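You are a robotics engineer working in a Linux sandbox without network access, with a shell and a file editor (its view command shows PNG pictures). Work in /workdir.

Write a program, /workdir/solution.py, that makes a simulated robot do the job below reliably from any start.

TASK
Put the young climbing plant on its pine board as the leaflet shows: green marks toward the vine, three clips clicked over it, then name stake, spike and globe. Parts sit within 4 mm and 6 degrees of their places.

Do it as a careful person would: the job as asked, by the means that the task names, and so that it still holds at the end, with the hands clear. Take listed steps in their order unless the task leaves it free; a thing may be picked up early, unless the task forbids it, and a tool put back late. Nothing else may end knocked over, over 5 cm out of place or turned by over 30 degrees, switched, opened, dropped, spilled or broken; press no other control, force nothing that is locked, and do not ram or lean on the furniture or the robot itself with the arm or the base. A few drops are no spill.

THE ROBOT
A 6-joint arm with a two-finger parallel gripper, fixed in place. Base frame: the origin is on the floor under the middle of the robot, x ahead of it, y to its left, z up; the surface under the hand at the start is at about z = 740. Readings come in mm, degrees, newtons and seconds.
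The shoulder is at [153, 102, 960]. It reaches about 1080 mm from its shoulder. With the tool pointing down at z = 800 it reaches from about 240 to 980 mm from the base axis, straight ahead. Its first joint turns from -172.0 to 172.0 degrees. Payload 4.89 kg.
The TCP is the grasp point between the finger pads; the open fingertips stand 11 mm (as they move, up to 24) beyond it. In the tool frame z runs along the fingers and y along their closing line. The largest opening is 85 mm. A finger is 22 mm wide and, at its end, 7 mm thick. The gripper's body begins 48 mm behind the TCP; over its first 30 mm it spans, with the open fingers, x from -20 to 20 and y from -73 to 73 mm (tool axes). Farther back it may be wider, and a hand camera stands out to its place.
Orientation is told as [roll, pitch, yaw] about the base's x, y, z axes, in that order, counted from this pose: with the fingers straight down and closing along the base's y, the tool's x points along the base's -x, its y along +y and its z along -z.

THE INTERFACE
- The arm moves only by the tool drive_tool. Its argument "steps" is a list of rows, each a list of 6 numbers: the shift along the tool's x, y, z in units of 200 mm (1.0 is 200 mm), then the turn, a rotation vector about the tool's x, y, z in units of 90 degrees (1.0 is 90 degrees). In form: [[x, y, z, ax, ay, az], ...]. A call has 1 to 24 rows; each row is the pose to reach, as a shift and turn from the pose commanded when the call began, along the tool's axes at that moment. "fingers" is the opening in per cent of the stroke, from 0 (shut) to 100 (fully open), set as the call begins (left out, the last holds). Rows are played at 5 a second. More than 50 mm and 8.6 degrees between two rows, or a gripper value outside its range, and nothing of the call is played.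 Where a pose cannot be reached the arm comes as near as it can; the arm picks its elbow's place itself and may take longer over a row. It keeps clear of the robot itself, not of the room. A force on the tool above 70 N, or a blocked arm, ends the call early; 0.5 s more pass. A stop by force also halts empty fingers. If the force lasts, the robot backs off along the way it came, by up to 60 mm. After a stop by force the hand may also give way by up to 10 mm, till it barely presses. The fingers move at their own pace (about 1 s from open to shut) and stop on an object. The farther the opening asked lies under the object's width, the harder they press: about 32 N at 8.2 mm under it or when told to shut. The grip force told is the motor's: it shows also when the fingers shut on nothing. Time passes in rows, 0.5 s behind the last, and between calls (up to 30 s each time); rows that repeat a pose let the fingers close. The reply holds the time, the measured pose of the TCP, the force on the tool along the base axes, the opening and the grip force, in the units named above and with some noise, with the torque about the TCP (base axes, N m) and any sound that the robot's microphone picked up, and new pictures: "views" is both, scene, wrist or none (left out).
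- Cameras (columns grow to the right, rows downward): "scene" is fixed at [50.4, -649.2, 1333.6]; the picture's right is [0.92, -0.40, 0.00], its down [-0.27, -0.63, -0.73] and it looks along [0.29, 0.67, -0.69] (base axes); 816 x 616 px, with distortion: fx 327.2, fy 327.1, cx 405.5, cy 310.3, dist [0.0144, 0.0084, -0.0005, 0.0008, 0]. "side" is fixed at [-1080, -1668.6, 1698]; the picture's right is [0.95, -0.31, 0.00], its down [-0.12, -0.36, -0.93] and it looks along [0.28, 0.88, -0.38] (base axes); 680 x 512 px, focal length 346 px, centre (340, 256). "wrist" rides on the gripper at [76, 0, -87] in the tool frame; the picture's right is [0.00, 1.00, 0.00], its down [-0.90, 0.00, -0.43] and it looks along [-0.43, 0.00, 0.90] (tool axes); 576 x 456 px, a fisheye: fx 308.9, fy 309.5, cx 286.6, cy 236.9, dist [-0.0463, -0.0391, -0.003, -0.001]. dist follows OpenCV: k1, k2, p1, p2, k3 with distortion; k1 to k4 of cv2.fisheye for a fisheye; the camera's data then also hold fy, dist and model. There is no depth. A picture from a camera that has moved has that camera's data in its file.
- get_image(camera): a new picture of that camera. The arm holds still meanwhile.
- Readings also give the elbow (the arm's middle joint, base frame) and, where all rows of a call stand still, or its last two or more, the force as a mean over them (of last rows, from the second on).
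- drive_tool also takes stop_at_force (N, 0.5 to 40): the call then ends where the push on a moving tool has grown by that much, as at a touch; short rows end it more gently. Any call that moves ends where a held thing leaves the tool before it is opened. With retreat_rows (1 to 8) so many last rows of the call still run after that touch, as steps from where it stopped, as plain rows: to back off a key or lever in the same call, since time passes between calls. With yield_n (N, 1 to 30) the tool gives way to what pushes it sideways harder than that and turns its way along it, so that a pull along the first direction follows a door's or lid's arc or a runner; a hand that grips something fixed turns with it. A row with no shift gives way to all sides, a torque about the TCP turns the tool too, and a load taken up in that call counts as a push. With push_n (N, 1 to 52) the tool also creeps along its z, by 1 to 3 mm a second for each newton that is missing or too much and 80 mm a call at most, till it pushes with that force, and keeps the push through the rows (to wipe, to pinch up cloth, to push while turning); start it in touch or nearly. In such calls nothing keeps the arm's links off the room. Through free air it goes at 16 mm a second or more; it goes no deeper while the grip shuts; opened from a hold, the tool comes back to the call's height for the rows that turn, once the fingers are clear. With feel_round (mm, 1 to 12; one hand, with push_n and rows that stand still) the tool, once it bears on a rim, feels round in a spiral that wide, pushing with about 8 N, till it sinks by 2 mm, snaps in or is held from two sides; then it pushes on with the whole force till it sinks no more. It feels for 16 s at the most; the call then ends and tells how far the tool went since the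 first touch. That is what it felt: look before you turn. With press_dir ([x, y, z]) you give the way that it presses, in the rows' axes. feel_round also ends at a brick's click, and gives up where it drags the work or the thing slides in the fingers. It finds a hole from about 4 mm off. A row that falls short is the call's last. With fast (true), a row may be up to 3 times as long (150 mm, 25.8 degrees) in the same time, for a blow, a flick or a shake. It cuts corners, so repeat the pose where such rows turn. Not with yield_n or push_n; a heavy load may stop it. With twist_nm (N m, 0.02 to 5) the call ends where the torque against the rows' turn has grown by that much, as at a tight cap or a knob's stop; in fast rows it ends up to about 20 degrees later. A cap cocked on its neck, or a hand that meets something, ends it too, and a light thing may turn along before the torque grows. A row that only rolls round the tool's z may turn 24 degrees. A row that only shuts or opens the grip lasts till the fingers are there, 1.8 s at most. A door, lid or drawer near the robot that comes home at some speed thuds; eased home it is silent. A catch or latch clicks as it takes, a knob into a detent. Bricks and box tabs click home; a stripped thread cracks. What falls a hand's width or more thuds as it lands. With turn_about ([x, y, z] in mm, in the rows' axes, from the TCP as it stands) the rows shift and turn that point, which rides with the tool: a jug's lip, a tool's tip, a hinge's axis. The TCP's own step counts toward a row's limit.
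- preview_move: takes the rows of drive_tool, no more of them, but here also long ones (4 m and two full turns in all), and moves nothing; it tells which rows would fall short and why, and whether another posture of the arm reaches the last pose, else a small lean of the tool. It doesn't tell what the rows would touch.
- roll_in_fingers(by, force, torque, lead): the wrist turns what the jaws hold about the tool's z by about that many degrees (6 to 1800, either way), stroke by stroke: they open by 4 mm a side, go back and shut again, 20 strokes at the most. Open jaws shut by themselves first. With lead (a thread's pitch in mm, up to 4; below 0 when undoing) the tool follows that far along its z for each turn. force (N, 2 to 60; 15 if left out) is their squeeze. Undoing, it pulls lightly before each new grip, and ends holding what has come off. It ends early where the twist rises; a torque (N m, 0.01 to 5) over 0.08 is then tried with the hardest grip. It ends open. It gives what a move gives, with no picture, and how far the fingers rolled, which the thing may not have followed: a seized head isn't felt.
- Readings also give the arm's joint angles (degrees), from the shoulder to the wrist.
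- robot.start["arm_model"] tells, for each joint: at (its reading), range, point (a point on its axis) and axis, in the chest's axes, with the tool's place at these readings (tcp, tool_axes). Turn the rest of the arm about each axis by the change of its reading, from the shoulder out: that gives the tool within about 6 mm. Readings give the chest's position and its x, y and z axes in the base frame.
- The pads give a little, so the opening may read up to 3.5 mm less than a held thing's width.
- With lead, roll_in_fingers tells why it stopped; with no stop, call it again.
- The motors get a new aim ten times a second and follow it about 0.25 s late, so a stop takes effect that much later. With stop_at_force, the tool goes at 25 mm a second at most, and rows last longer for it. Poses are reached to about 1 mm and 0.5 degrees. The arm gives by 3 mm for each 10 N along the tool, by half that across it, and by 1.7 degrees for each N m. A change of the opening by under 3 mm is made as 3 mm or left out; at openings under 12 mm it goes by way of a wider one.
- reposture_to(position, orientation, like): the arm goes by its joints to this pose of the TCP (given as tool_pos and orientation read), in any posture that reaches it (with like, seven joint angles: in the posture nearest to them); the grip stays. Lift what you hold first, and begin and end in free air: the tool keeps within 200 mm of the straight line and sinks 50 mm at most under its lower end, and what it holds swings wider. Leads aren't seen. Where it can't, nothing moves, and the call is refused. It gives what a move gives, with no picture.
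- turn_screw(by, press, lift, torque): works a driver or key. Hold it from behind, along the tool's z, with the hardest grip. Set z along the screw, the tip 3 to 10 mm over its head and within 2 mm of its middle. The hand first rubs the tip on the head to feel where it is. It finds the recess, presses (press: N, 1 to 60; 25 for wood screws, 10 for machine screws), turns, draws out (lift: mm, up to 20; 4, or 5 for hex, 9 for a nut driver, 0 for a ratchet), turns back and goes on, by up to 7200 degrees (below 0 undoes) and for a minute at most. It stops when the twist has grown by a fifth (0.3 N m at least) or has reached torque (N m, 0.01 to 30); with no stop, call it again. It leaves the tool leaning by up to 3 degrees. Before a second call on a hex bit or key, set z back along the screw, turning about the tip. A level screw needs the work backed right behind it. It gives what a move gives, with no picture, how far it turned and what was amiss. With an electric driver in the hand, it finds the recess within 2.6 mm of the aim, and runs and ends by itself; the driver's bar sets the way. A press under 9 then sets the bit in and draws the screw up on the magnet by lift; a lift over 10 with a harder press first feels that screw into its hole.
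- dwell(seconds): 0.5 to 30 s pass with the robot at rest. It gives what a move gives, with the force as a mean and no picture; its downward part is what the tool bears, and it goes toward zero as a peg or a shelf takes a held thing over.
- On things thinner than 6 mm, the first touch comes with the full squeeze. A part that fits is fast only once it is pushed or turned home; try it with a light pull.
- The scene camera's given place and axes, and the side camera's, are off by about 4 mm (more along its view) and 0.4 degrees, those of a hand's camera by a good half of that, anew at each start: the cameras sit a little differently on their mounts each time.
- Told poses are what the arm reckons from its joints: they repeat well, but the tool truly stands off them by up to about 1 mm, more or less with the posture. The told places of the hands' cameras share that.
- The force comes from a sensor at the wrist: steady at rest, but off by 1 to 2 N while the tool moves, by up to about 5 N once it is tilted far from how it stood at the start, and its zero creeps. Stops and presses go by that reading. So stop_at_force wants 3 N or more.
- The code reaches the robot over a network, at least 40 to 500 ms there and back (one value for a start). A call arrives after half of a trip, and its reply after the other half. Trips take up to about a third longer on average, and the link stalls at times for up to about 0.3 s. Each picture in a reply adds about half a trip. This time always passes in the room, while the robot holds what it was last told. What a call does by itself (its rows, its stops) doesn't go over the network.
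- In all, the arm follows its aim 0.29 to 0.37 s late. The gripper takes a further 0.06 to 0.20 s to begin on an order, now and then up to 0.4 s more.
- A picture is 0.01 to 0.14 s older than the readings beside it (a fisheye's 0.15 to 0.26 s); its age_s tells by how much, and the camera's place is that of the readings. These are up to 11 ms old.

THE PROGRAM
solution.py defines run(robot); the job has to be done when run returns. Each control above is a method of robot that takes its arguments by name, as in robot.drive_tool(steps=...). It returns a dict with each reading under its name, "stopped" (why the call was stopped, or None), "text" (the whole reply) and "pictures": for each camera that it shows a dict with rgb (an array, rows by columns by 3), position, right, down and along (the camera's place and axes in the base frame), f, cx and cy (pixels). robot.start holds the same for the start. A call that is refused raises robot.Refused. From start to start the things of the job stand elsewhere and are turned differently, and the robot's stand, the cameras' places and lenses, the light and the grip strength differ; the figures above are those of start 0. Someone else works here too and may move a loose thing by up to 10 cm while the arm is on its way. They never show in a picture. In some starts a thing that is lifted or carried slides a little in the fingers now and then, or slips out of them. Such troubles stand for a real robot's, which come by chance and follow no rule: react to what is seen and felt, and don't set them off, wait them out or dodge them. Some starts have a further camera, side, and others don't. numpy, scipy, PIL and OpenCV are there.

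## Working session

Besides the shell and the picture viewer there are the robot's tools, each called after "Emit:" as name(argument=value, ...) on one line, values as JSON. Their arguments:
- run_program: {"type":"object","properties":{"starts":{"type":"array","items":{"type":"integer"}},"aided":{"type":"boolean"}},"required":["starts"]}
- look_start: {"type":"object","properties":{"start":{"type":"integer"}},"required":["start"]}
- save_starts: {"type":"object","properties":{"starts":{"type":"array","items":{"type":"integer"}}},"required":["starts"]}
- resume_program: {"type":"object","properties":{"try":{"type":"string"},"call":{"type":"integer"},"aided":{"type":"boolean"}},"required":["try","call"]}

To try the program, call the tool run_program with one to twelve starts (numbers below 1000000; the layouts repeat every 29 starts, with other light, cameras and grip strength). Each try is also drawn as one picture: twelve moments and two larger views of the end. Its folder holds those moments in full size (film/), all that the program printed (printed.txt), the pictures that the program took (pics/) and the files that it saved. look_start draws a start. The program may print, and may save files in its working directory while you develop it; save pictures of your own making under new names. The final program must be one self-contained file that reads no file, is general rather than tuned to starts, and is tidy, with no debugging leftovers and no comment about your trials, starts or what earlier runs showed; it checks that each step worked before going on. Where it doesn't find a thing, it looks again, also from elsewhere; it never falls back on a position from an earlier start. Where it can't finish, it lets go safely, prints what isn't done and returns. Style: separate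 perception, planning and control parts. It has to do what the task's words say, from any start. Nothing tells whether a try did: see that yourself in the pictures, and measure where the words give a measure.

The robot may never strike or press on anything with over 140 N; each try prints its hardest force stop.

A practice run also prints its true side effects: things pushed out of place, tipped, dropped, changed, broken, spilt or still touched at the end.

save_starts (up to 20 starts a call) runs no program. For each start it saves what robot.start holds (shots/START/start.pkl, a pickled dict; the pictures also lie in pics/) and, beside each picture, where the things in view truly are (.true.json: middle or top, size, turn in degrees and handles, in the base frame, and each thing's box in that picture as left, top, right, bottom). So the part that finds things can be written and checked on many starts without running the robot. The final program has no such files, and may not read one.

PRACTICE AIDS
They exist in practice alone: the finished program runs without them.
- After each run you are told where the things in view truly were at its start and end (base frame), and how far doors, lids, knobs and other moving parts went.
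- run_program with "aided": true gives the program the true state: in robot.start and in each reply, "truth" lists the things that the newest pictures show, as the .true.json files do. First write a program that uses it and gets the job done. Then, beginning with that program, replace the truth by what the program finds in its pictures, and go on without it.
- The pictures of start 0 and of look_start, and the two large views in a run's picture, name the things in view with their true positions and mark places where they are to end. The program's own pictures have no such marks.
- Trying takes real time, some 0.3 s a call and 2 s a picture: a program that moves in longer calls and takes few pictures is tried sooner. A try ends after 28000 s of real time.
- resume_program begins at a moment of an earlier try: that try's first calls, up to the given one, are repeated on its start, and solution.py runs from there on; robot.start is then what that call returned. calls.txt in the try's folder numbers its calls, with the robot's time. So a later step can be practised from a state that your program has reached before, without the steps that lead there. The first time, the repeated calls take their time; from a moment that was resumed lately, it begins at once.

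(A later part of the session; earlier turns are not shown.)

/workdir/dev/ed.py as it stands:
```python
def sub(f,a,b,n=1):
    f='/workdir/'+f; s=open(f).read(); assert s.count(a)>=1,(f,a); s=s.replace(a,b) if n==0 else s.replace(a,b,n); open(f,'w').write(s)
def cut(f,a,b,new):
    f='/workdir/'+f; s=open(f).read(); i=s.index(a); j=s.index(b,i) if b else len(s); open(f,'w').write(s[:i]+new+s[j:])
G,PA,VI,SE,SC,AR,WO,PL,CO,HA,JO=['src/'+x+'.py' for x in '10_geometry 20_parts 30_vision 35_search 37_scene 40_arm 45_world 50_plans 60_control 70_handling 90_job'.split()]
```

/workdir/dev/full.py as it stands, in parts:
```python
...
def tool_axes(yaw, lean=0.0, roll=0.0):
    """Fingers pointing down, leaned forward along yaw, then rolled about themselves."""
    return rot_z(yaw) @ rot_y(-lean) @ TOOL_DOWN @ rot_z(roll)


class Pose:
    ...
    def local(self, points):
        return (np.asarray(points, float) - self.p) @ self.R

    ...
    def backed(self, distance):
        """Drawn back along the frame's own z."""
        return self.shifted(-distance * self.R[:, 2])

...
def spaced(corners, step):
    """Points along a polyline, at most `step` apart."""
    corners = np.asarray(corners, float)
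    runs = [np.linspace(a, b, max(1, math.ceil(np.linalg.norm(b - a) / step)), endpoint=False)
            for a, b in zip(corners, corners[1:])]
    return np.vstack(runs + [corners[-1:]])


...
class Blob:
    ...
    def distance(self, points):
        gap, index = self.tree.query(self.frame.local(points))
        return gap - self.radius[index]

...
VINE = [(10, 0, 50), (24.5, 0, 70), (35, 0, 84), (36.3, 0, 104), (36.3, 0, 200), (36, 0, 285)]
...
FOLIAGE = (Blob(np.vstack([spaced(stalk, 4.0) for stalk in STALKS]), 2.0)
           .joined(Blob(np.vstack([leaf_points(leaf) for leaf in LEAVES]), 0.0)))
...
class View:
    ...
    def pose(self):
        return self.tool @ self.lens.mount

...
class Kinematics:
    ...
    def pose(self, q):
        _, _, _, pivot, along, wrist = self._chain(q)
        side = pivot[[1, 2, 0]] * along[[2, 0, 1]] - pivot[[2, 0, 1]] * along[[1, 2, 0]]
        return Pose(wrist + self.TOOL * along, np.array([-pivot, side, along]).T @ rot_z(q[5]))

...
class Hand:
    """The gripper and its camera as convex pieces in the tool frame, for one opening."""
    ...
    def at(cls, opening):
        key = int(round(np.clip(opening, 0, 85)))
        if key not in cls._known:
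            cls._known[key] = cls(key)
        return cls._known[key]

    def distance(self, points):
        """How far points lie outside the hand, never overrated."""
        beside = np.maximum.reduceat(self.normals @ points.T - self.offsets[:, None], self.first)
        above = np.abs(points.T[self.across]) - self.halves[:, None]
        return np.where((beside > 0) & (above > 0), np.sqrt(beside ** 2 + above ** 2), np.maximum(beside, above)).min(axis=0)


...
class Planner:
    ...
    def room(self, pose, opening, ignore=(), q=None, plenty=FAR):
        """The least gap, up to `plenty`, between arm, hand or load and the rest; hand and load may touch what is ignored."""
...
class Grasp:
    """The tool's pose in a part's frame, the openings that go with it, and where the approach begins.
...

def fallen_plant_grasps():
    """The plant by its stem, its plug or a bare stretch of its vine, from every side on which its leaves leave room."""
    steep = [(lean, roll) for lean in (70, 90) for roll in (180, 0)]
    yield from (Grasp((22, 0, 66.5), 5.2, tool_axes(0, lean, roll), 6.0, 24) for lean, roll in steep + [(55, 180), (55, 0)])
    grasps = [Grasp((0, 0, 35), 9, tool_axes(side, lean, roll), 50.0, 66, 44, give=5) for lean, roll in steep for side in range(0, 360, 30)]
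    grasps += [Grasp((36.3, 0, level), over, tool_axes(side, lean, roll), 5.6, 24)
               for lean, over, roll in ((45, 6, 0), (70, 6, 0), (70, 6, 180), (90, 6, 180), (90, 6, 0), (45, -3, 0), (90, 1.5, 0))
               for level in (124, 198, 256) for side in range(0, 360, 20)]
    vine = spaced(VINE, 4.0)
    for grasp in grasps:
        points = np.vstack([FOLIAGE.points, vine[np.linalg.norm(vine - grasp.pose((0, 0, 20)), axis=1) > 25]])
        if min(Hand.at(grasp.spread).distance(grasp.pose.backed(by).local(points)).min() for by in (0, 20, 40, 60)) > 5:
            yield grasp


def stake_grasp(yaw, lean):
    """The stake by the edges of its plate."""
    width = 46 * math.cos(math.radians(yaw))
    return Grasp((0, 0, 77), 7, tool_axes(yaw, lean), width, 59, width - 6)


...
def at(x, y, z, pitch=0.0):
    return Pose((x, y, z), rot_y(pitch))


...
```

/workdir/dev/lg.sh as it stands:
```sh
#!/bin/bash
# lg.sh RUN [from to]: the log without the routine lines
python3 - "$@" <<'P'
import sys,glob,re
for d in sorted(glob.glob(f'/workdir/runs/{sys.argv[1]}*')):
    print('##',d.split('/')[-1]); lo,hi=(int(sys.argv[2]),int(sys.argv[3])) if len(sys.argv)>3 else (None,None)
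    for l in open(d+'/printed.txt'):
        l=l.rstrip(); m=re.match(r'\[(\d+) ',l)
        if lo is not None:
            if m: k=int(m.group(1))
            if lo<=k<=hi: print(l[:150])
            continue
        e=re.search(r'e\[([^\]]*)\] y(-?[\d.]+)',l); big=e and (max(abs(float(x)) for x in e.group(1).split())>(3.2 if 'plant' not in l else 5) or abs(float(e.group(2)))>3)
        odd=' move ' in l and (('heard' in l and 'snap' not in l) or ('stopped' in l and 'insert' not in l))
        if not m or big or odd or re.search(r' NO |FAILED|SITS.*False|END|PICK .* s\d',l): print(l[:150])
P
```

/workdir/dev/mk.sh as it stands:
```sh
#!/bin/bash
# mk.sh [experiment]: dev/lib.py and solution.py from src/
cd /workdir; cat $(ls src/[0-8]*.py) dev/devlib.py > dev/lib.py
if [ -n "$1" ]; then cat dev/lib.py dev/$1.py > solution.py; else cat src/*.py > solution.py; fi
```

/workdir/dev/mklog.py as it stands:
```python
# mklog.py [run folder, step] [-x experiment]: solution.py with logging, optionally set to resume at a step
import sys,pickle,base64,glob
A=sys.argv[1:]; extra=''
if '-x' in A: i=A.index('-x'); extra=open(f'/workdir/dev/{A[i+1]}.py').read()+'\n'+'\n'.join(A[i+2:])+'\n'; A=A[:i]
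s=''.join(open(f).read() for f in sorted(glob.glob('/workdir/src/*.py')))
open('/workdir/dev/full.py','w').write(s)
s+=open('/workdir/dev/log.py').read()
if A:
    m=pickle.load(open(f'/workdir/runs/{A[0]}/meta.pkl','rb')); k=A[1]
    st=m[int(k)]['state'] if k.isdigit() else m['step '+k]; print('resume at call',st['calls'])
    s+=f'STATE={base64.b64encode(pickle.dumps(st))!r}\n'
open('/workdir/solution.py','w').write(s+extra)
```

View /workdir/runs/050_start1/film.png

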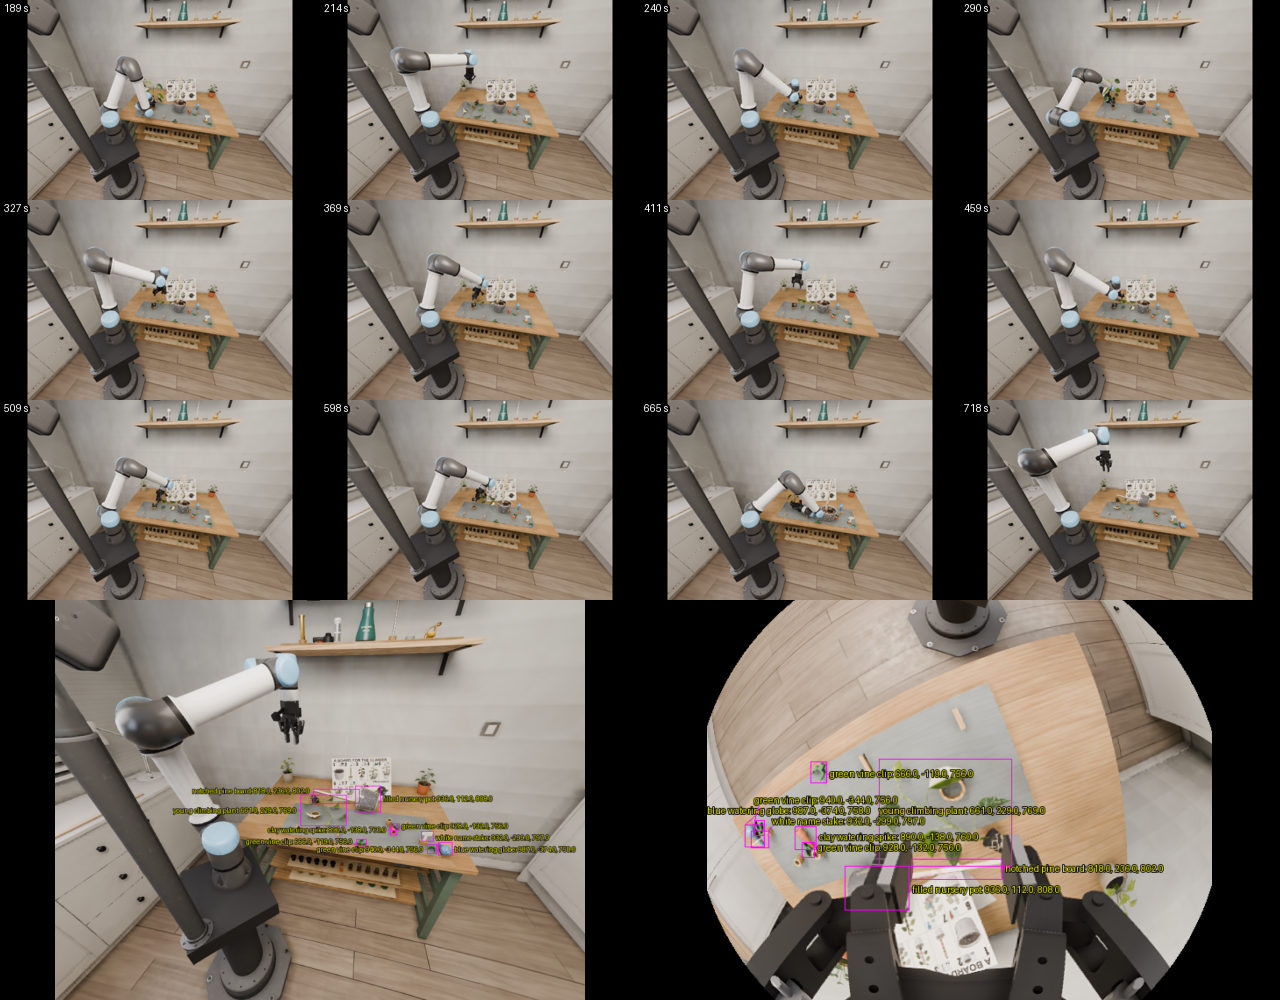

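```bash
cd /workdir/dev && python3 - <<'EOF'
from ed import *
cut(PL,'def fallen_plant_grasps','def stake_grasp','''def fallen_plant_grasps():
    """The plant by its stem or by a bare stretch of its vine, from every side on which its leaves leave room."""
    for lean, roll in itertools.product((70, 90, 55), (180, 0)):
        yield Grasp((22, 0, 66.5), 5.2, tool_axes(0, lean, roll), 6.0, 24)
    vine = spaced(VINE, 4.0)
    ways = (45, 6, 0), (70, 6, 0), (70, 6, 180), (90, 6, 180), (90, 6, 0), (45, -3, 0), (90, 1.5, 0), (90, 1.5, 180)
    for (lean, over, roll), level, side in itertools.product(ways, (124, 198, 256), range(0, 360, 15)):
        grasp = Grasp((36.3, 0, level), over, tool_axes(side, lean, roll), 5.6, 24)
        points = np.vstack([FOLIAGE.points, vine[np.abs(vine[:, 2] - level) > 25]])
        if min(Hand.at(grasp.spread).distance(grasp.pose.backed(by).local(points)).min() for by in (0, 20, 40, 60)) > 5:
            yield grasp


''')
EOF
./mk.sh; cd ..
export OMP_NUM_THREADS=1; (python3 v/t6.py 2 0 14 > v/o1.txt & python3 v/t6.py 3 14 29 > v/o2.txt; wait); cat v/o1.txt v/o2.txt | cut -c1-220
```

```text
154
0 s11/29(1s) s2/16(0s) s11/35(0s) s6/43(0s) s11/60(1s) s8/45(0s) s6/16(0s) s12/13(0s) s2/57(1s) n39(0s) s6/27(0s) s23/53(1s) s11/60(0s) s6/37(0s)
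1 s9/37(1s) s27/21(1s) s11/60(0s) s25/16(1s) n36(0s) s9/50(0s) s11/56(0s) s21/46(1s) s1/40(1s) n12(0s) s8/33(1s) s6/31(1s) s23/53(1s) s8/38(0s)
2 s8/60(1s) s1/56(1s) s9/28(0s) s8/13(1s) s6/60(0s) s7/54(0s) s6/46(1s) s9/32(1s) s29/52(0s) n16(0s) s11/60(1s) s12/60(0s) s6/41(1s) s12/60(0s)
3 s11/12(1s) s2/18(1s) s20/19(0s) s8/44(0s) n20(0s) s7/55(0s) s8/44(0s) s24/22(1s) s2/19(1s) n38(0s) s10/19(1s) s6/55(0s) s9/56(1s) s8/51(1s)
4 s7/44(1s) s2/60(1s) s6/53(1s) s7/29(1s) n17(0s) s7/55(0s) s9/24(1s) s7/35(1s) s2/19(1s) n17(0s) s23/60(1s) s20/48(1s) s11/60(1s) s6/60(0s)
5 s70/34(1s) s28/60(1s) s6/17(1s) s8/40(0s) n12(0s) s6/38(1s) s7/23(1s) s23/10(1s) s2/30(1s) n33(0s) s8/56(1s) s6/60(0s) s10/35(1s) s25/51(1s)
6 s6/38(0s) s78/3(1s) s11/33(1s) s8/45(1s) s11/60(1s) s8/29(0s) s6/45(0s) s6/24(0s) s2/51(1s) n12(0s) s23/45(1s) s6/44(0s) s7/43(0s) s10/16(0s)
7 s7/24(1s) s0/36(1s) s9/33(0s) s23/53(1s) s7/20(0s) s6/58(0s) s6/34(0s) s7/21(0s) s1/37(1s) n9(0s) s6/41(0s) s6/33(0s) s10/59(0s) s6/37(0s)
8 s8/17(1s) s2/42(1s) s8/32(1s) s8/43(1s) n23(0s) s11/60(1s) s9/26(1s) s8/32(1s) s0/12(1s) n37(0s) s9/44(1s) s30/20(1s) s8/42(1s) s8/35(1s)
9 NONE[ 98. 286.  32.]98(0s) NONE[ 73. 261.  26.]107(0s) NONE[ 66. 276.  20.]108(0s) NONE[-12. 308.  31.]100(0s) n42(0s) s42/51(6s) s42/26(6s) Ts23/29(6s) NONE[-40. 228.  20.]63(0s) s42/60(2s) s42/60(6s) Ts25/14(2s) s42/
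10 s8/17(1s) s1/53(1s) s11/58(0s) s70/36(1s) s11/60(1s) s10/36(0s) s70/16(1s) s8/30(0s) s2/60(0s) n23(0s) s9/54(0s) s30/43(1s) s6/60(0s) NONE[-12. 193.  20.]-44(0s)
11 s9/18(0s) s2/42(0s) s7/55(0s) s8/46(0s) n24(0s) s9/32(0s) s6/43(0s) s10/30(1s) s0/11(1s) n36(0s) s7/30(0s) s9/28(0s) s23/46(1s) s7/53(0s)
12 s12/13(0s) s2/50(0s) s15/42(0s) s7/21(0s) n32(0s) s6/33(0s) s14/12(0s) s9/42(0s) s2/60(1s) n36(0s) s8/17(0s) s6/47(0s) s6/56(0s) s16/12(0s)
13 s8/47(0s) s1/31(0s) s6/18(1s) s11/60(0s) s0/39(1s) s9/53(0s) s9/15(0s) s8/30(0s) s0/28(0s) n20(0s) s9/38(0s) s6/46(0s) s7/60(0s) s34/49(1s)
Counter({'s': 166, 'n': 21, 'N': 6, 'T': 3})
154
14 s7/43(1s) s27/60(1s) s11/32(0s) s9/40(0s) s11/60(1s) s8/56(0s) s25/25(1s) s10/9(1s) s43/26(1s) n20(0s) s7/31(0s) s24/45(1s) s9/27(0s) s8/51(0s)
15 s23/17(1s) s153/12(1s) s6/27(0s) s8/43(1s) n29(0s) s8/43(1s) s9/44(1s) s7/38(1s) s78/28(1s) n38(0s) s9/30(1s) s8/54(1s) s21/45(1s) s7/44(1s)
16 s7/23(0s) s2/4(0s) s11/60(0s) s9/34(0s) n40(0s) s23/53(1s) s9/37(0s) s8/34(0s) s2/60(1s) s0/27(0s) s6/41(0s) s7/59(0s) s9/20(0s) s8/37(0s)
17 s25/19(1s) s1/60(1s) s6/20(1s) s8/14(1s) s16/32(1s) s6/49(1s) s30/6(1s) s7/41(1s) s0/17(1s) s9/55(1s) s6/41(1s) s6/49(1s) s9/45(1s) s23/60(1s)
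18 s7/42(0s) s2/49(1s) s7/36(1s) s8/20(1s) n10(0s) s9/51(0s) s10/34(1s) s11/15(1s) s2/54(1s) n15(0s) s9/41(1s) s6/38(1s) s7/36(1s) s11/26(1s)
19 s9/36(1s) s1/40(1s) s8/49(1s) s35/13(1s) n40(0s) s6/49(0s) s7/59(0s) s21/21(1s) s29/30(0s) s0/44(1s) s9/60(0s) s10/42(0s) s10/33(1s) s42/23(1s)
20 s11/56(1s) s1/9(1s) s9/39(0s) s9/50(0s) s6/60(1s) s7/55(1s) s6/17(0s) s6/35(1s) s2/51(1s) n41(0s) s21/42(1s) s21/32(1s) s9/55(0s) s6/37(0s)
21 s9/20(0s) s2/60(1s) s6/31(0s) s8/49(1s) n14(0s) s8/60(0s) s11/48(0s) s6/60(0s) s1/21(1s) n20(0s) s7/28(0s) s21/32(0s) s6/31(0s) s6/56(0s)
22 s6/22(1s) s0/19(1s) s8/44(1s) s7/31(1s) s11/60(1s) s8/60(0s) s8/28(1s) s9/34(0s) s0/21(1s) n44(0s) s23/57(0s) s23/60(0s) s6/25(1s) s6/36(0s)
23 s23/35(1s) s27/60(1s) s6/55(0s) s8/48(0s) n8(0s) s7/19(0s) s8/26(1s) s23/33(1s) s2/40(1s) s10/60(0s) s9/60(0s) s8/60(0s) s9/55(0s) s41/47(1s)
24 s6/58(1s) s2/36(1s) s7/60(1s) s8/60(1s) n33(0s) s9/50(1s) s8/48(1s) s11/43(1s) s2/60(1s) s7/60(1s) s9/36(1s) s25/27(1s) s30/60(1s) s6/36(1s)
25 s8/45(0s) s78/15(1s) s6/54(0s) s9/36(0s) s29/41(0s) s11/60(0s) s9/41(0s) s10/53(0s) s43/32(1s) n36(0s) s9/32(0s) s7/56(0s) s21/35(0s) s6/59(0s)
26 s6/29(0s) s2/60(1s) s7/60(0s) s6/36(0s) n23(0s) s6/43(0s) s41/13(0s) s23/54(0s) s1/60(1s) n12(0s) s6/24(0s) s7/60(0s) s7/42(0s) s7/48(0s)
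27 s20/13(0s) s2/13(1s) s19/32(0s) s35/41(1s) s35/23(1s) s8/56(0s) s9/45(0s) s6/36(0s) s2/31(1s) n15(0s) s8/55(0s) s6/34(0s) s8/56(0s) s8/52(0s)
28 s11/26(0s) s2/22(1s) NONE[ 66. 243.  20.]-73(0s) s70/60(1s) n30(0s) s6/33(0s) s8/18(0s) s7/21(1s) s0/13(1s) n12(0s) s6/41(0s) s11/45(1s) s13/25(1s) s6/52(0s)
Counter({'s': 190, 'n': 19, 'N': 1})
```

```bash
cd /workdir && python3 dev/mklog.py 034_start1 75 -x slip "ORDER=['plant']"
```

```text
resume at call 75
```

Emit:
resume_program(try="034_start1", call=81, aided=true)

```text
start 1: the program ran to its end; ended at 363 s after 75 calls; force stops 0; side effects: none; picture: runs/051_start1/film.png
truly, at the start (base frame, mm): filled nursery pot middle [784.0, 34.0, 811.0], turned 38.0 degrees; notched pine board middle [480.0, 125.0, 767.0], turned 44.0 degrees; young climbing plant middle [559.0, 256.0, 918.0], turned -46.0 degrees; white name stake middle [883.0, -265.0, 797.0], turned -46.0 degrees; clay watering spike middle [833.0, -85.0, 788.0], turned -22.0 degrees; blue watering globe middle [978.0, -77.0, 797.0], turned -19.0 degrees; green vine clip middle [619.0, -83.0, 756.0], turned -108.0 degrees; green vine clip middle [889.0, -312.0, 756.0], turned 103.0 degrees; green vine clip middle [879.0, -123.0, 756.0], turned -48.0 degrees; staking kit board middle [705.0, 50.0, 761.0], turned -46.0 degrees
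truly, at the end (base frame, mm): filled nursery pot middle [785.0, 36.0, 811.0], turned 11.0 degrees; notched pine board middle [779.0, 65.0, 979.0], turned 11.0 degrees; young climbing plant middle [787.0, 29.0, 980.0], turned 10.0 degrees; white name stake middle [883.0, -265.0, 797.0], turned -46.0 degrees; clay watering spike middle [833.0, -85.0, 788.0], turned -22.0 degrees; blue watering globe middle [978.0, -77.0, 797.0], turned -19.0 degrees; green vine clip middle [619.0, -83.0, 756.0], turned -108.0 degrees; green vine clip middle [889.0, -312.0, 756.0], turned 103.0 degrees; green vine clip middle [879.0, -123.0, 756.0], turned -48.0 degrees
.97/193 e[-0.2  0.8  1. ] y0.6 t0/0 sight_seat<insert
[145 352s]  move line<insert<seat F [-1.9 -0.4 -1.2] w 5.9 g 38.7 p [786.8, 30.1, 908.7] 
[146 353s]  move line<insert<seat F [-1.1  0.   1.1] w 5.9 g 38.4 p [786.5, 31.3, 894.1] stopped in row 6: the force on the tool changed by as much as was aske
[147 355s]  move grip<release<insert F [-0.8  0.   0.7] w 19.9 g 0.1 p [786.5, 31.4, 894.1] 
[149 358s] track pot ok 0.91/202 e[-0.5  0.9  0.7] y0.7 t0/0 sits<seat
[149 358s] track plant ok 0.69/89 e[ 1.4 -0.5  1.1] y1.7 t1/0 sits<seat
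[149 358s] SITS plant True [1.  0.8]
[150 363s] END cpu 35
```

```bash
cd /workdir && dev/lg.sh 051 0 999 | cut -c1-150 | grep -v "move grip\|track pot"
```

```text
## 051_start1
[75 0s] ===== plant cpu 6
plant: replayed
[76 203s]  move line<withdraw<get_clear_of_dropped F [ 1.3 -0.2  0.1] w 0.0 g 32.2 p [363.3, 68.4, 836.3]
[77 205s]  move line<withdraw<get_clear_of_dropped F [ 1.1 -0.4  0.1] w 0.0 g 32.0 p [355.3, 60.2, 833.1]
[80 214s] SCENE [([520.0, 191.0, 769.0], 97)]
[82 216s] SCENE [([520.0, 191.0, 769.0], 97)]
[82 216s] HANGS False
[90 225s] find plant NO 0.31/58  search<locate
[90 225s] FALLEN plant ok 0.77/124 0.78 e[-0.6 -1.7 -3.8] y-0.4 t97/97 up[0.99, -0.0, -0.12] search<locate
[92 240s] track plant ok 0.77/148 e[-1.2  0.5 -3.6] y3.9 t97/97 look_closely<locate
[98 250s] track plant ok 0.64/179 e[-1.1 -0.9 -1.8] y-3.1 t97/97 refind<locate
[98 250s] FALLEN plant NO 0.64/179  refind<locate
[98 250s] PICK plant s6 tilt 0 room 17
[100 267s]  move travel<pick<pick F [-2.4 -1.9 -0.4] w 24.2 g 0.0 p [513.6, 165.2, 849.0]
[101 267s] track plant ok 0.52/157 e[-1.1 -0.8 -1.6] y-5.4 t97/97 pick<pick
[105 274s]  move line<pick<pick F [-2.4 -0.5  0.1] w 24.2 g 0.0 p [540.0, 206.4, 811.7]
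[108 278s] weigh plant ok 0.69/120 e[-0.4  0.  -2. ] y-2.1 t97/97 d [ 1.3 -2.1 -1.7 -1.2 -0.6 -0.1] pick<pick
[109 285s]  move travel<set_aside<make_room F [ 1.8 -0.8 -1.8] w 5.9 g 38.5 p [585.5, 287.9, 958.9]
[110 285s] weigh plant ok 0.79/121 e[ 0.1 -1.2  1.5] y1.0 t1/1 d [ 2.  -0.1 -3.1 -1.1 -1.4 -2.3] insert<set_aside
[114 289s] weigh plant ok 0.8/121 e[ 0.6 -1.3  1.7] y0.5 t0/1 d [ 2.  -0.1 -3.1 -1.1 -1.4 -2.3] insert<set_aside
[118 295s]  move line<insert<set_aside F [ 1.4 -1.  -1.3] w 5.9 g 38.0 p [585.0, 288.9, 909.4]
[119 297s]  move line<insert<set_aside F [ 0.8 -0.6 -0.2] w 5.9 g 38.3 p [585.1, 289.1, 889.2] stopped in row 8: the force on the tool changed by as m
[124 313s] track plant ok 0.9/126 e[-0.1  0.3 -0.1] y0.9 t0/0 look_closely<locate
[124 313s] PICK plant 0 tilt 0 room 34
[127 319s] track plant ok 0.82/103 e[-0.4 -0.9  0.5] y0.3 t0/0 pick<pick
[131 326s]  move line<pick<pick F [-0.8 -1.5  0. ] w 23.8 g 0.0 p [557.6, 256.7, 829.6]
[134 330s] weigh plant ok 0.8/90 e[-1.1 -1.1 -0.2] y0.2 t1/0 d [ 1.7 -0.5 -0.3 -0.4 -0.9 -0.2] pick<pick
[137 340s] weigh plant ok 0.77/82 e[0.  2.9 0.2] y1.2 t4/5 d [ 4.6 -1.4 -2.9 -1.5 -4.3 -1.6] insert<seat
[141 344s] weigh plant ok 0.75/84 e[-0.2  3.2  0.8] y0.9 t0/1 d [ 4.6 -1.4 -2.9 -1.5 -4.3 -1.6] insert<seat
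[145 352s]  move line<insert<seat F [-1.9 -0.4 -1.2] w 5.9 g 38.7 p [786.8, 30.1, 908.7]
[146 353s]  move line<insert<seat F [-1.1  0.   1.1] w 5.9 g 38.4 p [786.5, 31.3, 894.1] stopped in row 6: the force on the tool changed by as much as
[149 358s] track plant ok 0.69/89 e[ 1.4 -0.5  1.1] y1.7 t1/0 sits<seat
[149 358s] SITS plant True [1.  0.8]
[150 363s] END cpu 35
```

```bash
cd /workdir && python3 dev/mklog.py
```

```text
(no output)
```

Emit:
run_program(starts=[4,7,1,3,9,10,11,12], aided=true)

```text
start 4: the program ran to its end; ended at 804 s after 386 calls; force stops 0; side effects: none; picture: runs/052_start4/film.png
truly, at the start (base frame, mm): filled nursery pot middle [750.0, 17.0, 811.0], turned 151.0 degrees; notched pine board middle [469.0, 30.0, 767.0], turned 47.0 degrees; young climbing plant middle [540.0, 166.0, 918.0], turned -43.0 degrees; white name stake middle [893.0, -336.0, 797.0], turned -43.0 degrees; clay watering spike middle [558.0, -117.0, 788.0], turned 123.0 degrees; blue watering globe middle [977.0, -239.0, 797.0], turned 144.0 degrees; green vine clip middle [954.0, -84.0, 756.0], turned -118.0 degrees; green vine clip middle [802.0, -313.0, 756.0], turned 47.0 degrees; green vine clip middle [847.0, -379.0, 756.0], turned 159.0 degrees; staking kit board middle [698.0, -32.0, 761.0], turned -43.0 degrees
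truly, at the end (base frame, mm): filled nursery pot middle [749.0, 16.0, 811.0], turned 16.0 degrees; notched pine board middle [741.0, 44.0, 979.0], turned 18.0 degrees; young climbing plant middle [751.0, 8.0, 980.0], turned 17.0 degrees; white name stake middle [714.0, -29.0, 868.0], turned 17.0 degrees; clay watering spike middle [803.0, 3.0, 843.0], turned -75.0 degrees; blue watering globe middle [803.0, 4.0, 892.0], turned -114.0 degrees; green vine clip middle [745.0, 32.0, 924.0], turned 18.0 degrees; green vine clip middle [745.0, 32.0, 1064.0], turned 18.0 degrees; green vine clip middle [745.0, 32.0, 994.0], turned 18.0 degrees
truly, parts that move: mailer right front ear turns from 90 (shut) to 0 (open) degrees: -0 at the start, -0 to -0 on the way, -0 at the end; mailer front wall turns from 90 (shut) to 0 (open) degrees: 0 at the start, 0 to 0 on the way, 0 at the end; mailer left front ear turns from 90 (shut) to 0 (open) degrees: -0 at the start, -0 to -0 on the way, -0 at the end
ine<insert<seat F [ 3.8  0.3 -2. ] w 47.6 g 19.1 p [802.8, -6.8, 925.2] stopped in row 8: the force on the tool changed by as much as was aske
[383 795s]  move grip<release<insert F [ 3.7  0.3 -2.2] w 56.3 g 0.1 p [802.8, -6.8, 925.2] 
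[385 798s] track pot ok 0.85/64 e[0.2 1.8 0.6] y1.6 t0/0 sits<seat
[385 798s] track spike ok 0.88/42 e[-0.   1.  -0.8] y0.0 t1/0 sits<seat
[385 798s] track globe ok 0.75/112 e[ 0.8  3.1 -0.6] y0.0 t3/0 sits<seat
[385 798s] SITS globe True [1.1 3.3]
[386 804s]  move rise<stand_clear F [-0.6 -0.2  0.1] w 56.3 g 0.0 p [618.2, -47.1, 1260.1] 
[386 804s] END cpu 79

start 7: the program ran to its end; ended at 755 s after 390 calls; force stops 0; side effects: none; picture: runs/052_start7/film.png
truly, at the start (base frame, mm): filled nursery pot middle [740.0, -162.0, 811.0], turned -19.0 degrees; notched pine board middle [578.0, 91.0, 767.0], turned 0.0 degrees; young climbing plant middle [727.0, 130.0, 918.0], turned -90.0 degrees; white name stake middle [593.0, -470.0, 797.0], turned -90.0 degrees; clay watering spike middle [579.0, -165.0, 788.0], turned 159.0 degrees; blue watering globe middle [688.0, -514.0, 797.0], turned 46.0 degrees; green vine clip middle [599.0, -530.0, 756.0], turned 22.0 degrees; green vine clip middle [621.0, -386.0, 756.0], turned -77.0 degrees; green vine clip middle [579.0, -336.0, 756.0], turned -170.0 degrees; staking kit board middle [687.0, -120.0, 761.0], turned -90.0 degrees
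truly, at the end (base frame, mm): filled nursery pot middle [739.0, -161.0, 811.0], turned -13.0 degrees; notched pine board middle [746.0, -132.0, 979.0], turned -13.0 degrees; young climbing plant middle [736.0, -169.0, 980.0], turned -13.0 degrees; white name stake middle [685.0, -182.0, 868.0], turned -13.0 degrees; clay watering spike middle [778.0, -199.0, 843.0], turned 160.0 degrees; blue watering globe middle [778.0, -199.0, 892.0], turned 147.0 degrees; green vine clip middle [743.0, -145.0, 1064.0], turned -13.0 degrees; green vine clip middle [743.0, -144.0, 994.0], turned -13.0 degrees; green vine clip middle [743.0, -144.0, 924.0], turned -13.0 degrees
truly, parts that move: mailer right front ear turns from 90 (shut) to 0 (open) degrees: -0 at the start, -0 to -0 on the way, -0 at the end; mailer right inner wall turns from 90 (shut) to 0 (open) degrees: 0 at the start, 0 to 0 on the way, 0 at the end; mailer front wall turns from 90 (shut) to 0 (open) degrees: 0 at the start, 0 to 0 on the way, 0 at the end; mailer right outer wall turns from 90 (shut) to 0 (open) degrees: -0 at the start, -0 to -0 on the way, -0 at the end; mailer left front ear turns from 90 (shut) to 0 (open) degrees: -0 at the start, -0 to -0 on the way, -0 at the end; mailer left inner wall turns from 90 (shut) to 0 (open) degrees: 0 at the start, 0 to 0 on the way, 0 at the end; mailer left outer wall turns from 90 (shut) to 0 (open) degrees: -0 at the start, -0 to -0 on the way, -0 at the end
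rt<seat F [ 2.5  1.  -2.3] w 47.5 g 11.8 p [771.6, -208.6, 942.3] 
[386 746s]  move line<insert<seat F [ 2.6  1.  -0.7] w 47.5 g 11.4 p [771.8, -208.5, 919.1] stopped in row 9: the force on the tool changed by as much as was aske
[387 748s]  move grip<release<insert F [ 2.3  1.  -1.4] w 56.9 g 0.1 p [771.8, -208.5, 919.1] 
[389 750s] track pot ok 0.94/53 e[-0.5  0.2 -0.3] y0.2 t0/0 sits<seat
[389 750s] track spike ok 0.92/39 e[-0.4 -0.2 -2.6] y0.0 t1/0 sits<seat
[389 750s] track globe ok 0.87/117 e[ 1.   1.9 -1.5] y0.0 t3/0 sits<seat
[389 750s] SITS globe True [1.2 2.7]
[390 755s] END cpu 79

start 1: the program ran to its end; ended at 526 s after 236 calls; force stops 0; side effects: none; picture: runs/052_start1/film.png
truly, at the start (base frame, mm): filled nursery pot middle [784.0, 34.0, 811.0], turned 38.0 degrees; notched pine board middle [480.0, 125.0, 767.0], turned 44.0 degrees; young climbing plant middle [559.0, 256.0, 918.0], turned -46.0 degrees; white name stake middle [883.0, -265.0, 797.0], turned -46.0 degrees; clay watering spike middle [833.0, -85.0, 788.0], turned -22.0 degrees; blue watering globe middle [978.0, -77.0, 797.0], turned -19.0 degrees; green vine clip middle [619.0, -83.0, 756.0], turned -108.0 degrees; green vine clip middle [889.0, -312.0, 756.0], turned 103.0 degrees; green vine clip middle [879.0, -123.0, 756.0], turned -48.0 degrees; staking kit board middle [705.0, 50.0, 761.0], turned -46.0 degrees
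truly, at the end (base frame, mm): filled nursery pot middle [784.0, 35.0, 811.0], turned 11.0 degrees; notched pine board middle [779.0, 64.0, 979.0], turned 11.0 degrees; young climbing plant middle [787.0, 27.0, 980.0], turned 11.0 degrees; white name stake middle [883.0, -265.0, 797.0], turned -46.0 degrees; clay watering spike middle [833.0, -85.0, 788.0], turned -22.0 degrees; blue watering globe middle [978.0, -77.0, 797.0], turned -19.0 degrees; green vine clip middle [781.0, 51.0, 924.0], turned 11.0 degrees; green vine clip middle [889.0, -312.0, 756.0], turned 103.0 degrees; green vine clip middle [739.0, -2.0, 874.0], turned -51.0 degrees
ind clip 2 NO 0.29/7  follow<look_at
[232 505s] track clip 2 NO 0.89/9 e[-14.9   1.9   6.1] y4.4 t63/65 follow<look_at
[232 505s] find clip 2 NO 0.89/9  follow<look_at
[233 513s]  move travel<look_at<look_round F [ 2.1 -2.4 -1.2] w 85.0 g 0.0 p [690.6, 96.1, 1237.8] 
[235 516s] track clip 2 ok 0.94/120 e[ 0.7 -1.5 -1.4] y1.0 t65/65 follow<look_at
[235 516s] track clip 2 ok 0.96/120 e[-0.4  0.5  0. ] y1.1 t64/65 refind<locate
[235 516s] FALLEN clip 2 NO 0.97/119  refind<locate
clip 2: the clip 2 cannot be grasped where it is
Not done: clip 2, clip 3, stake, spike, globe
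[236 526s] END cpu 104

start 3: the program ran to its end; ended at 893 s after 516 calls; force stops 0; side effects: none; picture: runs/052_start3/film.png
truly, at the start (base frame, mm): filled nursery pot middle [750.0, -71.0, 811.0], turned -47.0 degrees; notched pine board middle [494.0, -23.0, 767.0], turned 43.0 degrees; young climbing plant middle [575.0, 107.0, 918.0], turned -47.0 degrees; white name stake middle [889.0, -421.0, 797.0], turned -47.0 degrees; clay watering spike middle [724.0, -247.0, 788.0], turned -77.0 degrees; blue watering globe middle [1012.0, -259.0, 797.0], turned -60.0 degrees; green vine clip middle [834.0, -290.0, 756.0], turned 177.0 degrees; green vine clip middle [826.0, -434.0, 756.0], turned 152.0 degrees; green vine clip middle [857.0, -125.0, 756.0], turned 171.0 degrees; fern green pothos middle [688.0, 651.0, 838.0], turned 135.0 degrees; grey glazed pot middle [689.0, 647.0, 780.0], turned 135.0 degrees
truly, at the end (base frame, mm): filled nursery pot middle [750.0, -60.0, 811.0], turned -8.0 degrees; notched pine board middle [754.0, -31.0, 979.0], turned -8.0 degrees; young climbing plant middle [749.0, -68.0, 980.0], turned -9.0 degrees; white name stake middle [698.0, -86.0, 868.0], turned -8.0 degrees; clay watering spike middle [793.0, -94.0, 843.0], turned -166.0 degrees; blue watering globe middle [794.0, -93.0, 892.0], turned -14.0 degrees; green vine clip middle [752.0, -43.0, 994.0], turned -8.0 degrees; green vine clip middle [752.0, -44.0, 1064.0], turned -8.0 degrees; green vine clip middle [752.0, -43.0, 924.0], turned -8.0 degrees
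truly, parts that move: mailer right front ear turns from 90 (shut) to 0 (open) degrees: -0 at the start, -0 to -0 on the way, -0 at the end; mailer front wall turns from 90 (shut) to 0 (open) degrees: 0 at the start, 0 to 0 on the way, 0 at the end; mailer left front ear turns from 90 (shut) to 0 (open) degrees: -0 at the start, -0 to -0 on the way, -0 at the end
sert<seat F [-3.4  1.2 -0.9] w 47.7 g 18.4 p [786.5, -105.4, 944.7] 
[512 884s]  move line<insert<seat F [-3.8  1.7  0.5] w 47.7 g 18.3 p [786.5, -104.9, 921.0] stopped in row 9: the force on the tool changed by as much as was aske
[513 886s]  move grip<release<insert F [-3.7  1.2  0.2] w 56.2 g 0.0 p [786.5, -104.9, 921.0] 
[515 888s] track pot ok 0.94/53 e[0.5 1.2 0.9] y-0.1 t0/0 sits<seat
[515 888s] track spike ok 0.94/35 e[ 0.5  0.4 -0.7] y0.0 t0/0 sits<seat
[515 888s] track globe ok 0.79/116 e[ 0.7  1.  -0.3] y0.0 t2/0 sits<seat
[515 888s] SITS globe True [0.8 2.3]
[516 893s] END cpu 84

start 9: the program ran to its end; ended at 745 s after 368 calls; force stops 0; side effects: none; picture: runs/052_start9/film.png
truly, at the start (base frame, mm): filled nursery pot middle [754.0, 244.0, 811.0], turned 166.0 degrees; notched pine board middle [581.0, 494.0, 767.0], turned 0.0 degrees; young climbing plant middle [729.0, 535.0, 918.0], turned -90.0 degrees; white name stake middle [603.0, -66.0, 797.0], turned -90.0 degrees; clay watering spike middle [537.0, 235.0, 788.0], turned 13.0 degrees; blue watering globe middle [730.0, -80.0, 797.0], turned 98.0 degrees; green vine clip middle [624.0, 425.0, 756.0], turned -48.0 degrees; green vine clip middle [534.0, 362.0, 756.0], turned 156.0 degrees; green vine clip middle [579.0, -136.0, 756.0], turned -165.0 degrees; staking kit board middle [693.0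, 284.0, 761.0], turned -90.0 degrees
truly, at the end (base frame, mm): filled nursery pot middle [753.0, 245.0, 811.0], turned 18.0 degrees; notched pine board middle [744.0, 273.0, 979.0], turned 18.0 degrees; young climbing plant middle [756.0, 238.0, 980.0], turned 18.0 degrees; white name stake middle [717.0, 199.0, 868.0], turned 18.0 degrees; clay watering spike middle [806.0, 231.0, 843.0], turned 123.0 degrees; blue watering globe middle [806.0, 232.0, 892.0], turned -160.0 degrees; green vine clip middle [748.0, 261.0, 924.0], turned 18.0 degrees; green vine clip middle [748.0, 261.0, 1064.0], turned 18.0 degrees; green vine clip middle [748.0, 261.0, 994.0], turned 18.0 degrees
nsert<seat F [-0.3 -0.4 -0.6] w 47.7 g 22.5 p [804.0, 219.0, 943.6] 
[364 736s]  move line<insert<seat F [-0.2  0.1  0.8] w 47.7 g 23.1 p [804.5, 219.2, 919.8] stopped in row 8: the force on the tool changed by as much as was aske
[365 738s]  move grip<release<insert F [-0.4 -0.2  0.5] w 56.5 g 0.1 p [804.4, 219.2, 919.8] 
[367 740s] track pot ok 0.97/56 e[-1.   1.  -0.4] y0.2 t0/0 sits<seat
[367 740s] track spike ok 0.95/43 e[-0.4  2.1 -2. ] y0.0 t1/0 sits<seat
[367 740s] track globe ok 0.83/118 e[-0.2  2.8 -0.8] y0.0 t2/0 sits<seat
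[367 740s] SITS globe True [1.4 2. ]
[368 745s] END cpu 77

start 10: the program ran to its end; ended at 916 s after 454 calls; force stops 0; side effects: none; picture: runs/052_start10/film.png
truly, at the start (base frame, mm): filled nursery pot middle [704.0, -36.0, 811.0], turned -43.0 degrees; notched pine board middle [445.0, -4.0, 767.0], turned 47.0 degrees; young climbing plant middle [517.0, 131.0, 918.0], turned -43.0 degrees; white name stake middle [864.0, -375.0, 797.0], turned -43.0 degrees; clay watering spike middle [938.0, -128.0, 788.0], turned 87.0 degrees; blue watering globe middle [984.0, -197.0, 797.0], turned -164.0 degrees; green vine clip middle [812.0, -226.0, 756.0], turned 56.0 degrees; green vine clip middle [786.0, -163.0, 756.0], turned -81.0 degrees; green vine clip middle [779.0, -399.0, 754.0], turned 106.0 degrees; staking kit board middle [673.0, -68.0, 761.0], turned -43.0 degrees
truly, at the end (base frame, mm): filled nursery pot middle [698.0, -30.0, 811.0], turned -11.0 degrees; notched pine board middle [702.0, -1.0, 979.0], turned -11.0 degrees; young climbing plant middle [695.0, -38.0, 980.0], turned -12.0 degrees; white name stake middle [646.0, -54.0, 868.0], turned -10.0 degrees; clay watering spike middle [951.0, -106.0, 758.0], turned 161.0 degrees; blue watering globe middle [984.0, -197.0, 797.0], turned -164.0 degrees; green vine clip middle [700.0, -13.0, 1064.0], turned -11.0 degrees; green vine clip middle [700.0, -13.0, 924.0], turned -11.0 degrees; green vine clip middle [700.0, -13.0, 994.0], turned -11.0 degrees
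0.3 -4. ] y0.0 t95/95 refind<locate
[440 874s] FALLEN spike NO 0.79/84  refind<locate
spike: the spike cannot be grasped where it is
[443 889s] track pot ok 0.76/155 e[-0.8  0.4 -0.9] y0.7 t0/0 look_closely<locate
[445 893s] track pot ok 0.79/114 e[-0.8  0.4 -1.1] y0.7 t0/0 look_closely<locate
[447 896s] track spike ok 0.94/138 e[-2.6 -2.5 -0.5] y0.0 t97/95 look_closely<locate
[453 906s] track spike ok 0.8/82 e[ 0.1 -0.5 -4. ] y0.0 t95/95 refind<locate
[453 906s] FALLEN spike NO 0.8/85  refind<locate
spike: the spike cannot be grasped where it is
Not done: spike, globe
[454 916s] END cpu 137

start 11: the program ran to its end; ended at 651 s after 356 calls; force stops 0; side effects: none; picture: runs/052_start11/film.png
truly, at the start (base frame, mm): filled nursery pot middle [798.0, -22.0, 811.0], turned 10.0 degrees; notched pine board middle [503.0, 8.0, 767.0], turned 46.0 degrees; young climbing plant middle [578.0, 142.0, 918.0], turned -44.0 degrees; white name stake middle [917.0, -370.0, 797.0], turned -44.0 degrees; clay watering spike middle [915.0, -223.0, 788.0], turned 64.0 degrees; blue watering globe middle [954.0, -334.0, 797.0], turned 133.0 degrees; green vine clip middle [842.0, -376.0, 756.0], turned 63.0 degrees; green vine clip middle [699.0, -231.0, 756.0], turned -71.0 degrees; green vine clip middle [886.0, -298.0, 756.0], turned -25.0 degrees; staking kit board middle [730.0, -60.0, 761.0], turned -44.0 degrees
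truly, at the end (base frame, mm): filled nursery pot middle [796.0, -18.0, 811.0], turned 4.0 degrees; notched pine board middle [793.0, 12.0, 979.0], turned 4.0 degrees; young climbing plant middle [796.0, -27.0, 980.0], turned 5.0 degrees; white name stake middle [751.0, -54.0, 868.0], turned 4.0 degrees; clay watering spike middle [845.0, -41.0, 843.0], turned 168.0 degrees; blue watering globe middle [845.0, -41.0, 892.0], turned -123.0 degrees; green vine clip middle [794.0, -1.0, 994.0], turned 4.0 degrees; green vine clip middle [794.0, -1.0, 924.0], turned 4.0 degrees; green vine clip middle [794.0, -1.0, 1064.0], turned 4.0 degrees
insert<seat F [ 3.7 -2.4  3.4] w 47.5 g 10.8 p [841.1, -51.5, 926.2] stopped in row 9: the force on the tool changed by as much as was aske
[353 643s]  move grip<release<insert F [ 3.5 -2.6  2.7] w 56.9 g 0.0 p [841.1, -51.5, 926.2] 
[355 645s] track pot ok 0.87/55 e[-0.9  0.4  0.6] y1.2 t0/0 sits<seat
[355 645s] track spike ok 0.95/43 e[-0.7 -1.3 -1.2] y0.0 t1/0 sits<seat
[355 645s] track globe ok 0.9/114 e[ 0.1  2.  -1.2] y0.0 t4/0 sits<seat
[355 645s] SITS globe True [0.3 3.8]
[356 651s]  move rise<stand_clear F [-0.5  0.   1.3] w 56.9 g 0.1 p [614.3, -77.9, 1260.0] 
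[356 651s] END cpu 68

start 12: the program ran to its end; ended at 738 s after 337 calls; force stops 0; side effects: none; picture: runs/052_start12/film.png
truly, at the start (base frame, mm): filled nursery pot middle [599.0, -198.0, 811.0], turned -55.0 degrees; notched pine board middle [420.0, 50.0, 767.0], turned 0.0 degrees; young climbing plant middle [568.0, 90.0, 918.0], turned -90.0 degrees; white name stake middle [438.0, -510.0, 797.0], turned -90.0 degrees; clay watering spike middle [436.0, -454.0, 788.0], turned -10.0 degrees; blue watering globe middle [550.0, -545.0, 797.0], turned -175.0 degrees; green vine clip middle [674.0, -406.0, 756.0], turned -89.0 degrees; green vine clip middle [525.0, -381.0, 756.0], turned 20.0 degrees; green vine clip middle [447.0, -590.0, 753.0], turned 104.0 degrees
truly, at the end (base frame, mm): filled nursery pot middle [602.0, -199.0, 811.0], turned -28.0 degrees; notched pine board middle [616.0, -173.0, 979.0], turned -28.0 degrees; young climbing plant middle [599.0, -206.0, 980.0], turned -29.0 degrees; white name stake middle [545.0, -206.0, 868.0], turned -28.0 degrees; clay watering spike middle [631.0, -245.0, 843.0], turned 115.0 degrees; blue watering globe middle [631.0, -245.0, 892.0], turned -74.0 degrees; green vine clip middle [610.0, -184.0, 994.0], turned -28.0 degrees; green vine clip middle [610.0, -184.0, 924.0], turned -28.0 degrees; green vine clip middle [610.0, -184.0, 1064.0], turned -28.0 degrees
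nsert<seat F [ 1.1 -0.1  1. ] w 47.7 g 15.1 p [622.4, -252.0, 947.6] 
[333 728s]  move line<insert<seat F [ 1.8 -0.1  1.9] w 47.7 g 15.3 p [622.7, -251.7, 923.9] stopped in row 8: the force on the tool changed by as much as was aske
[334 730s]  move grip<release<insert F [ 2.1 -0.1  1.5] w 56.4 g 0.1 p [622.7, -251.7, 923.9] 
[336 732s] track pot ok 0.91/57 e[0.7 1.7 0.5] y1.0 t0/0 sits<seat
[336 732s] track spike ok 0.95/44 e[ 0.6  0.3 -1.3] y0.0 t1/0 sits<seat
[336 732s] track globe ok 0.87/110 e[ 3.1  2.9 -1.2] y0.0 t4/0 sits<seat
[336 732s] SITS globe True [0.5 3.9]
[337 737s] END cpu 80
```

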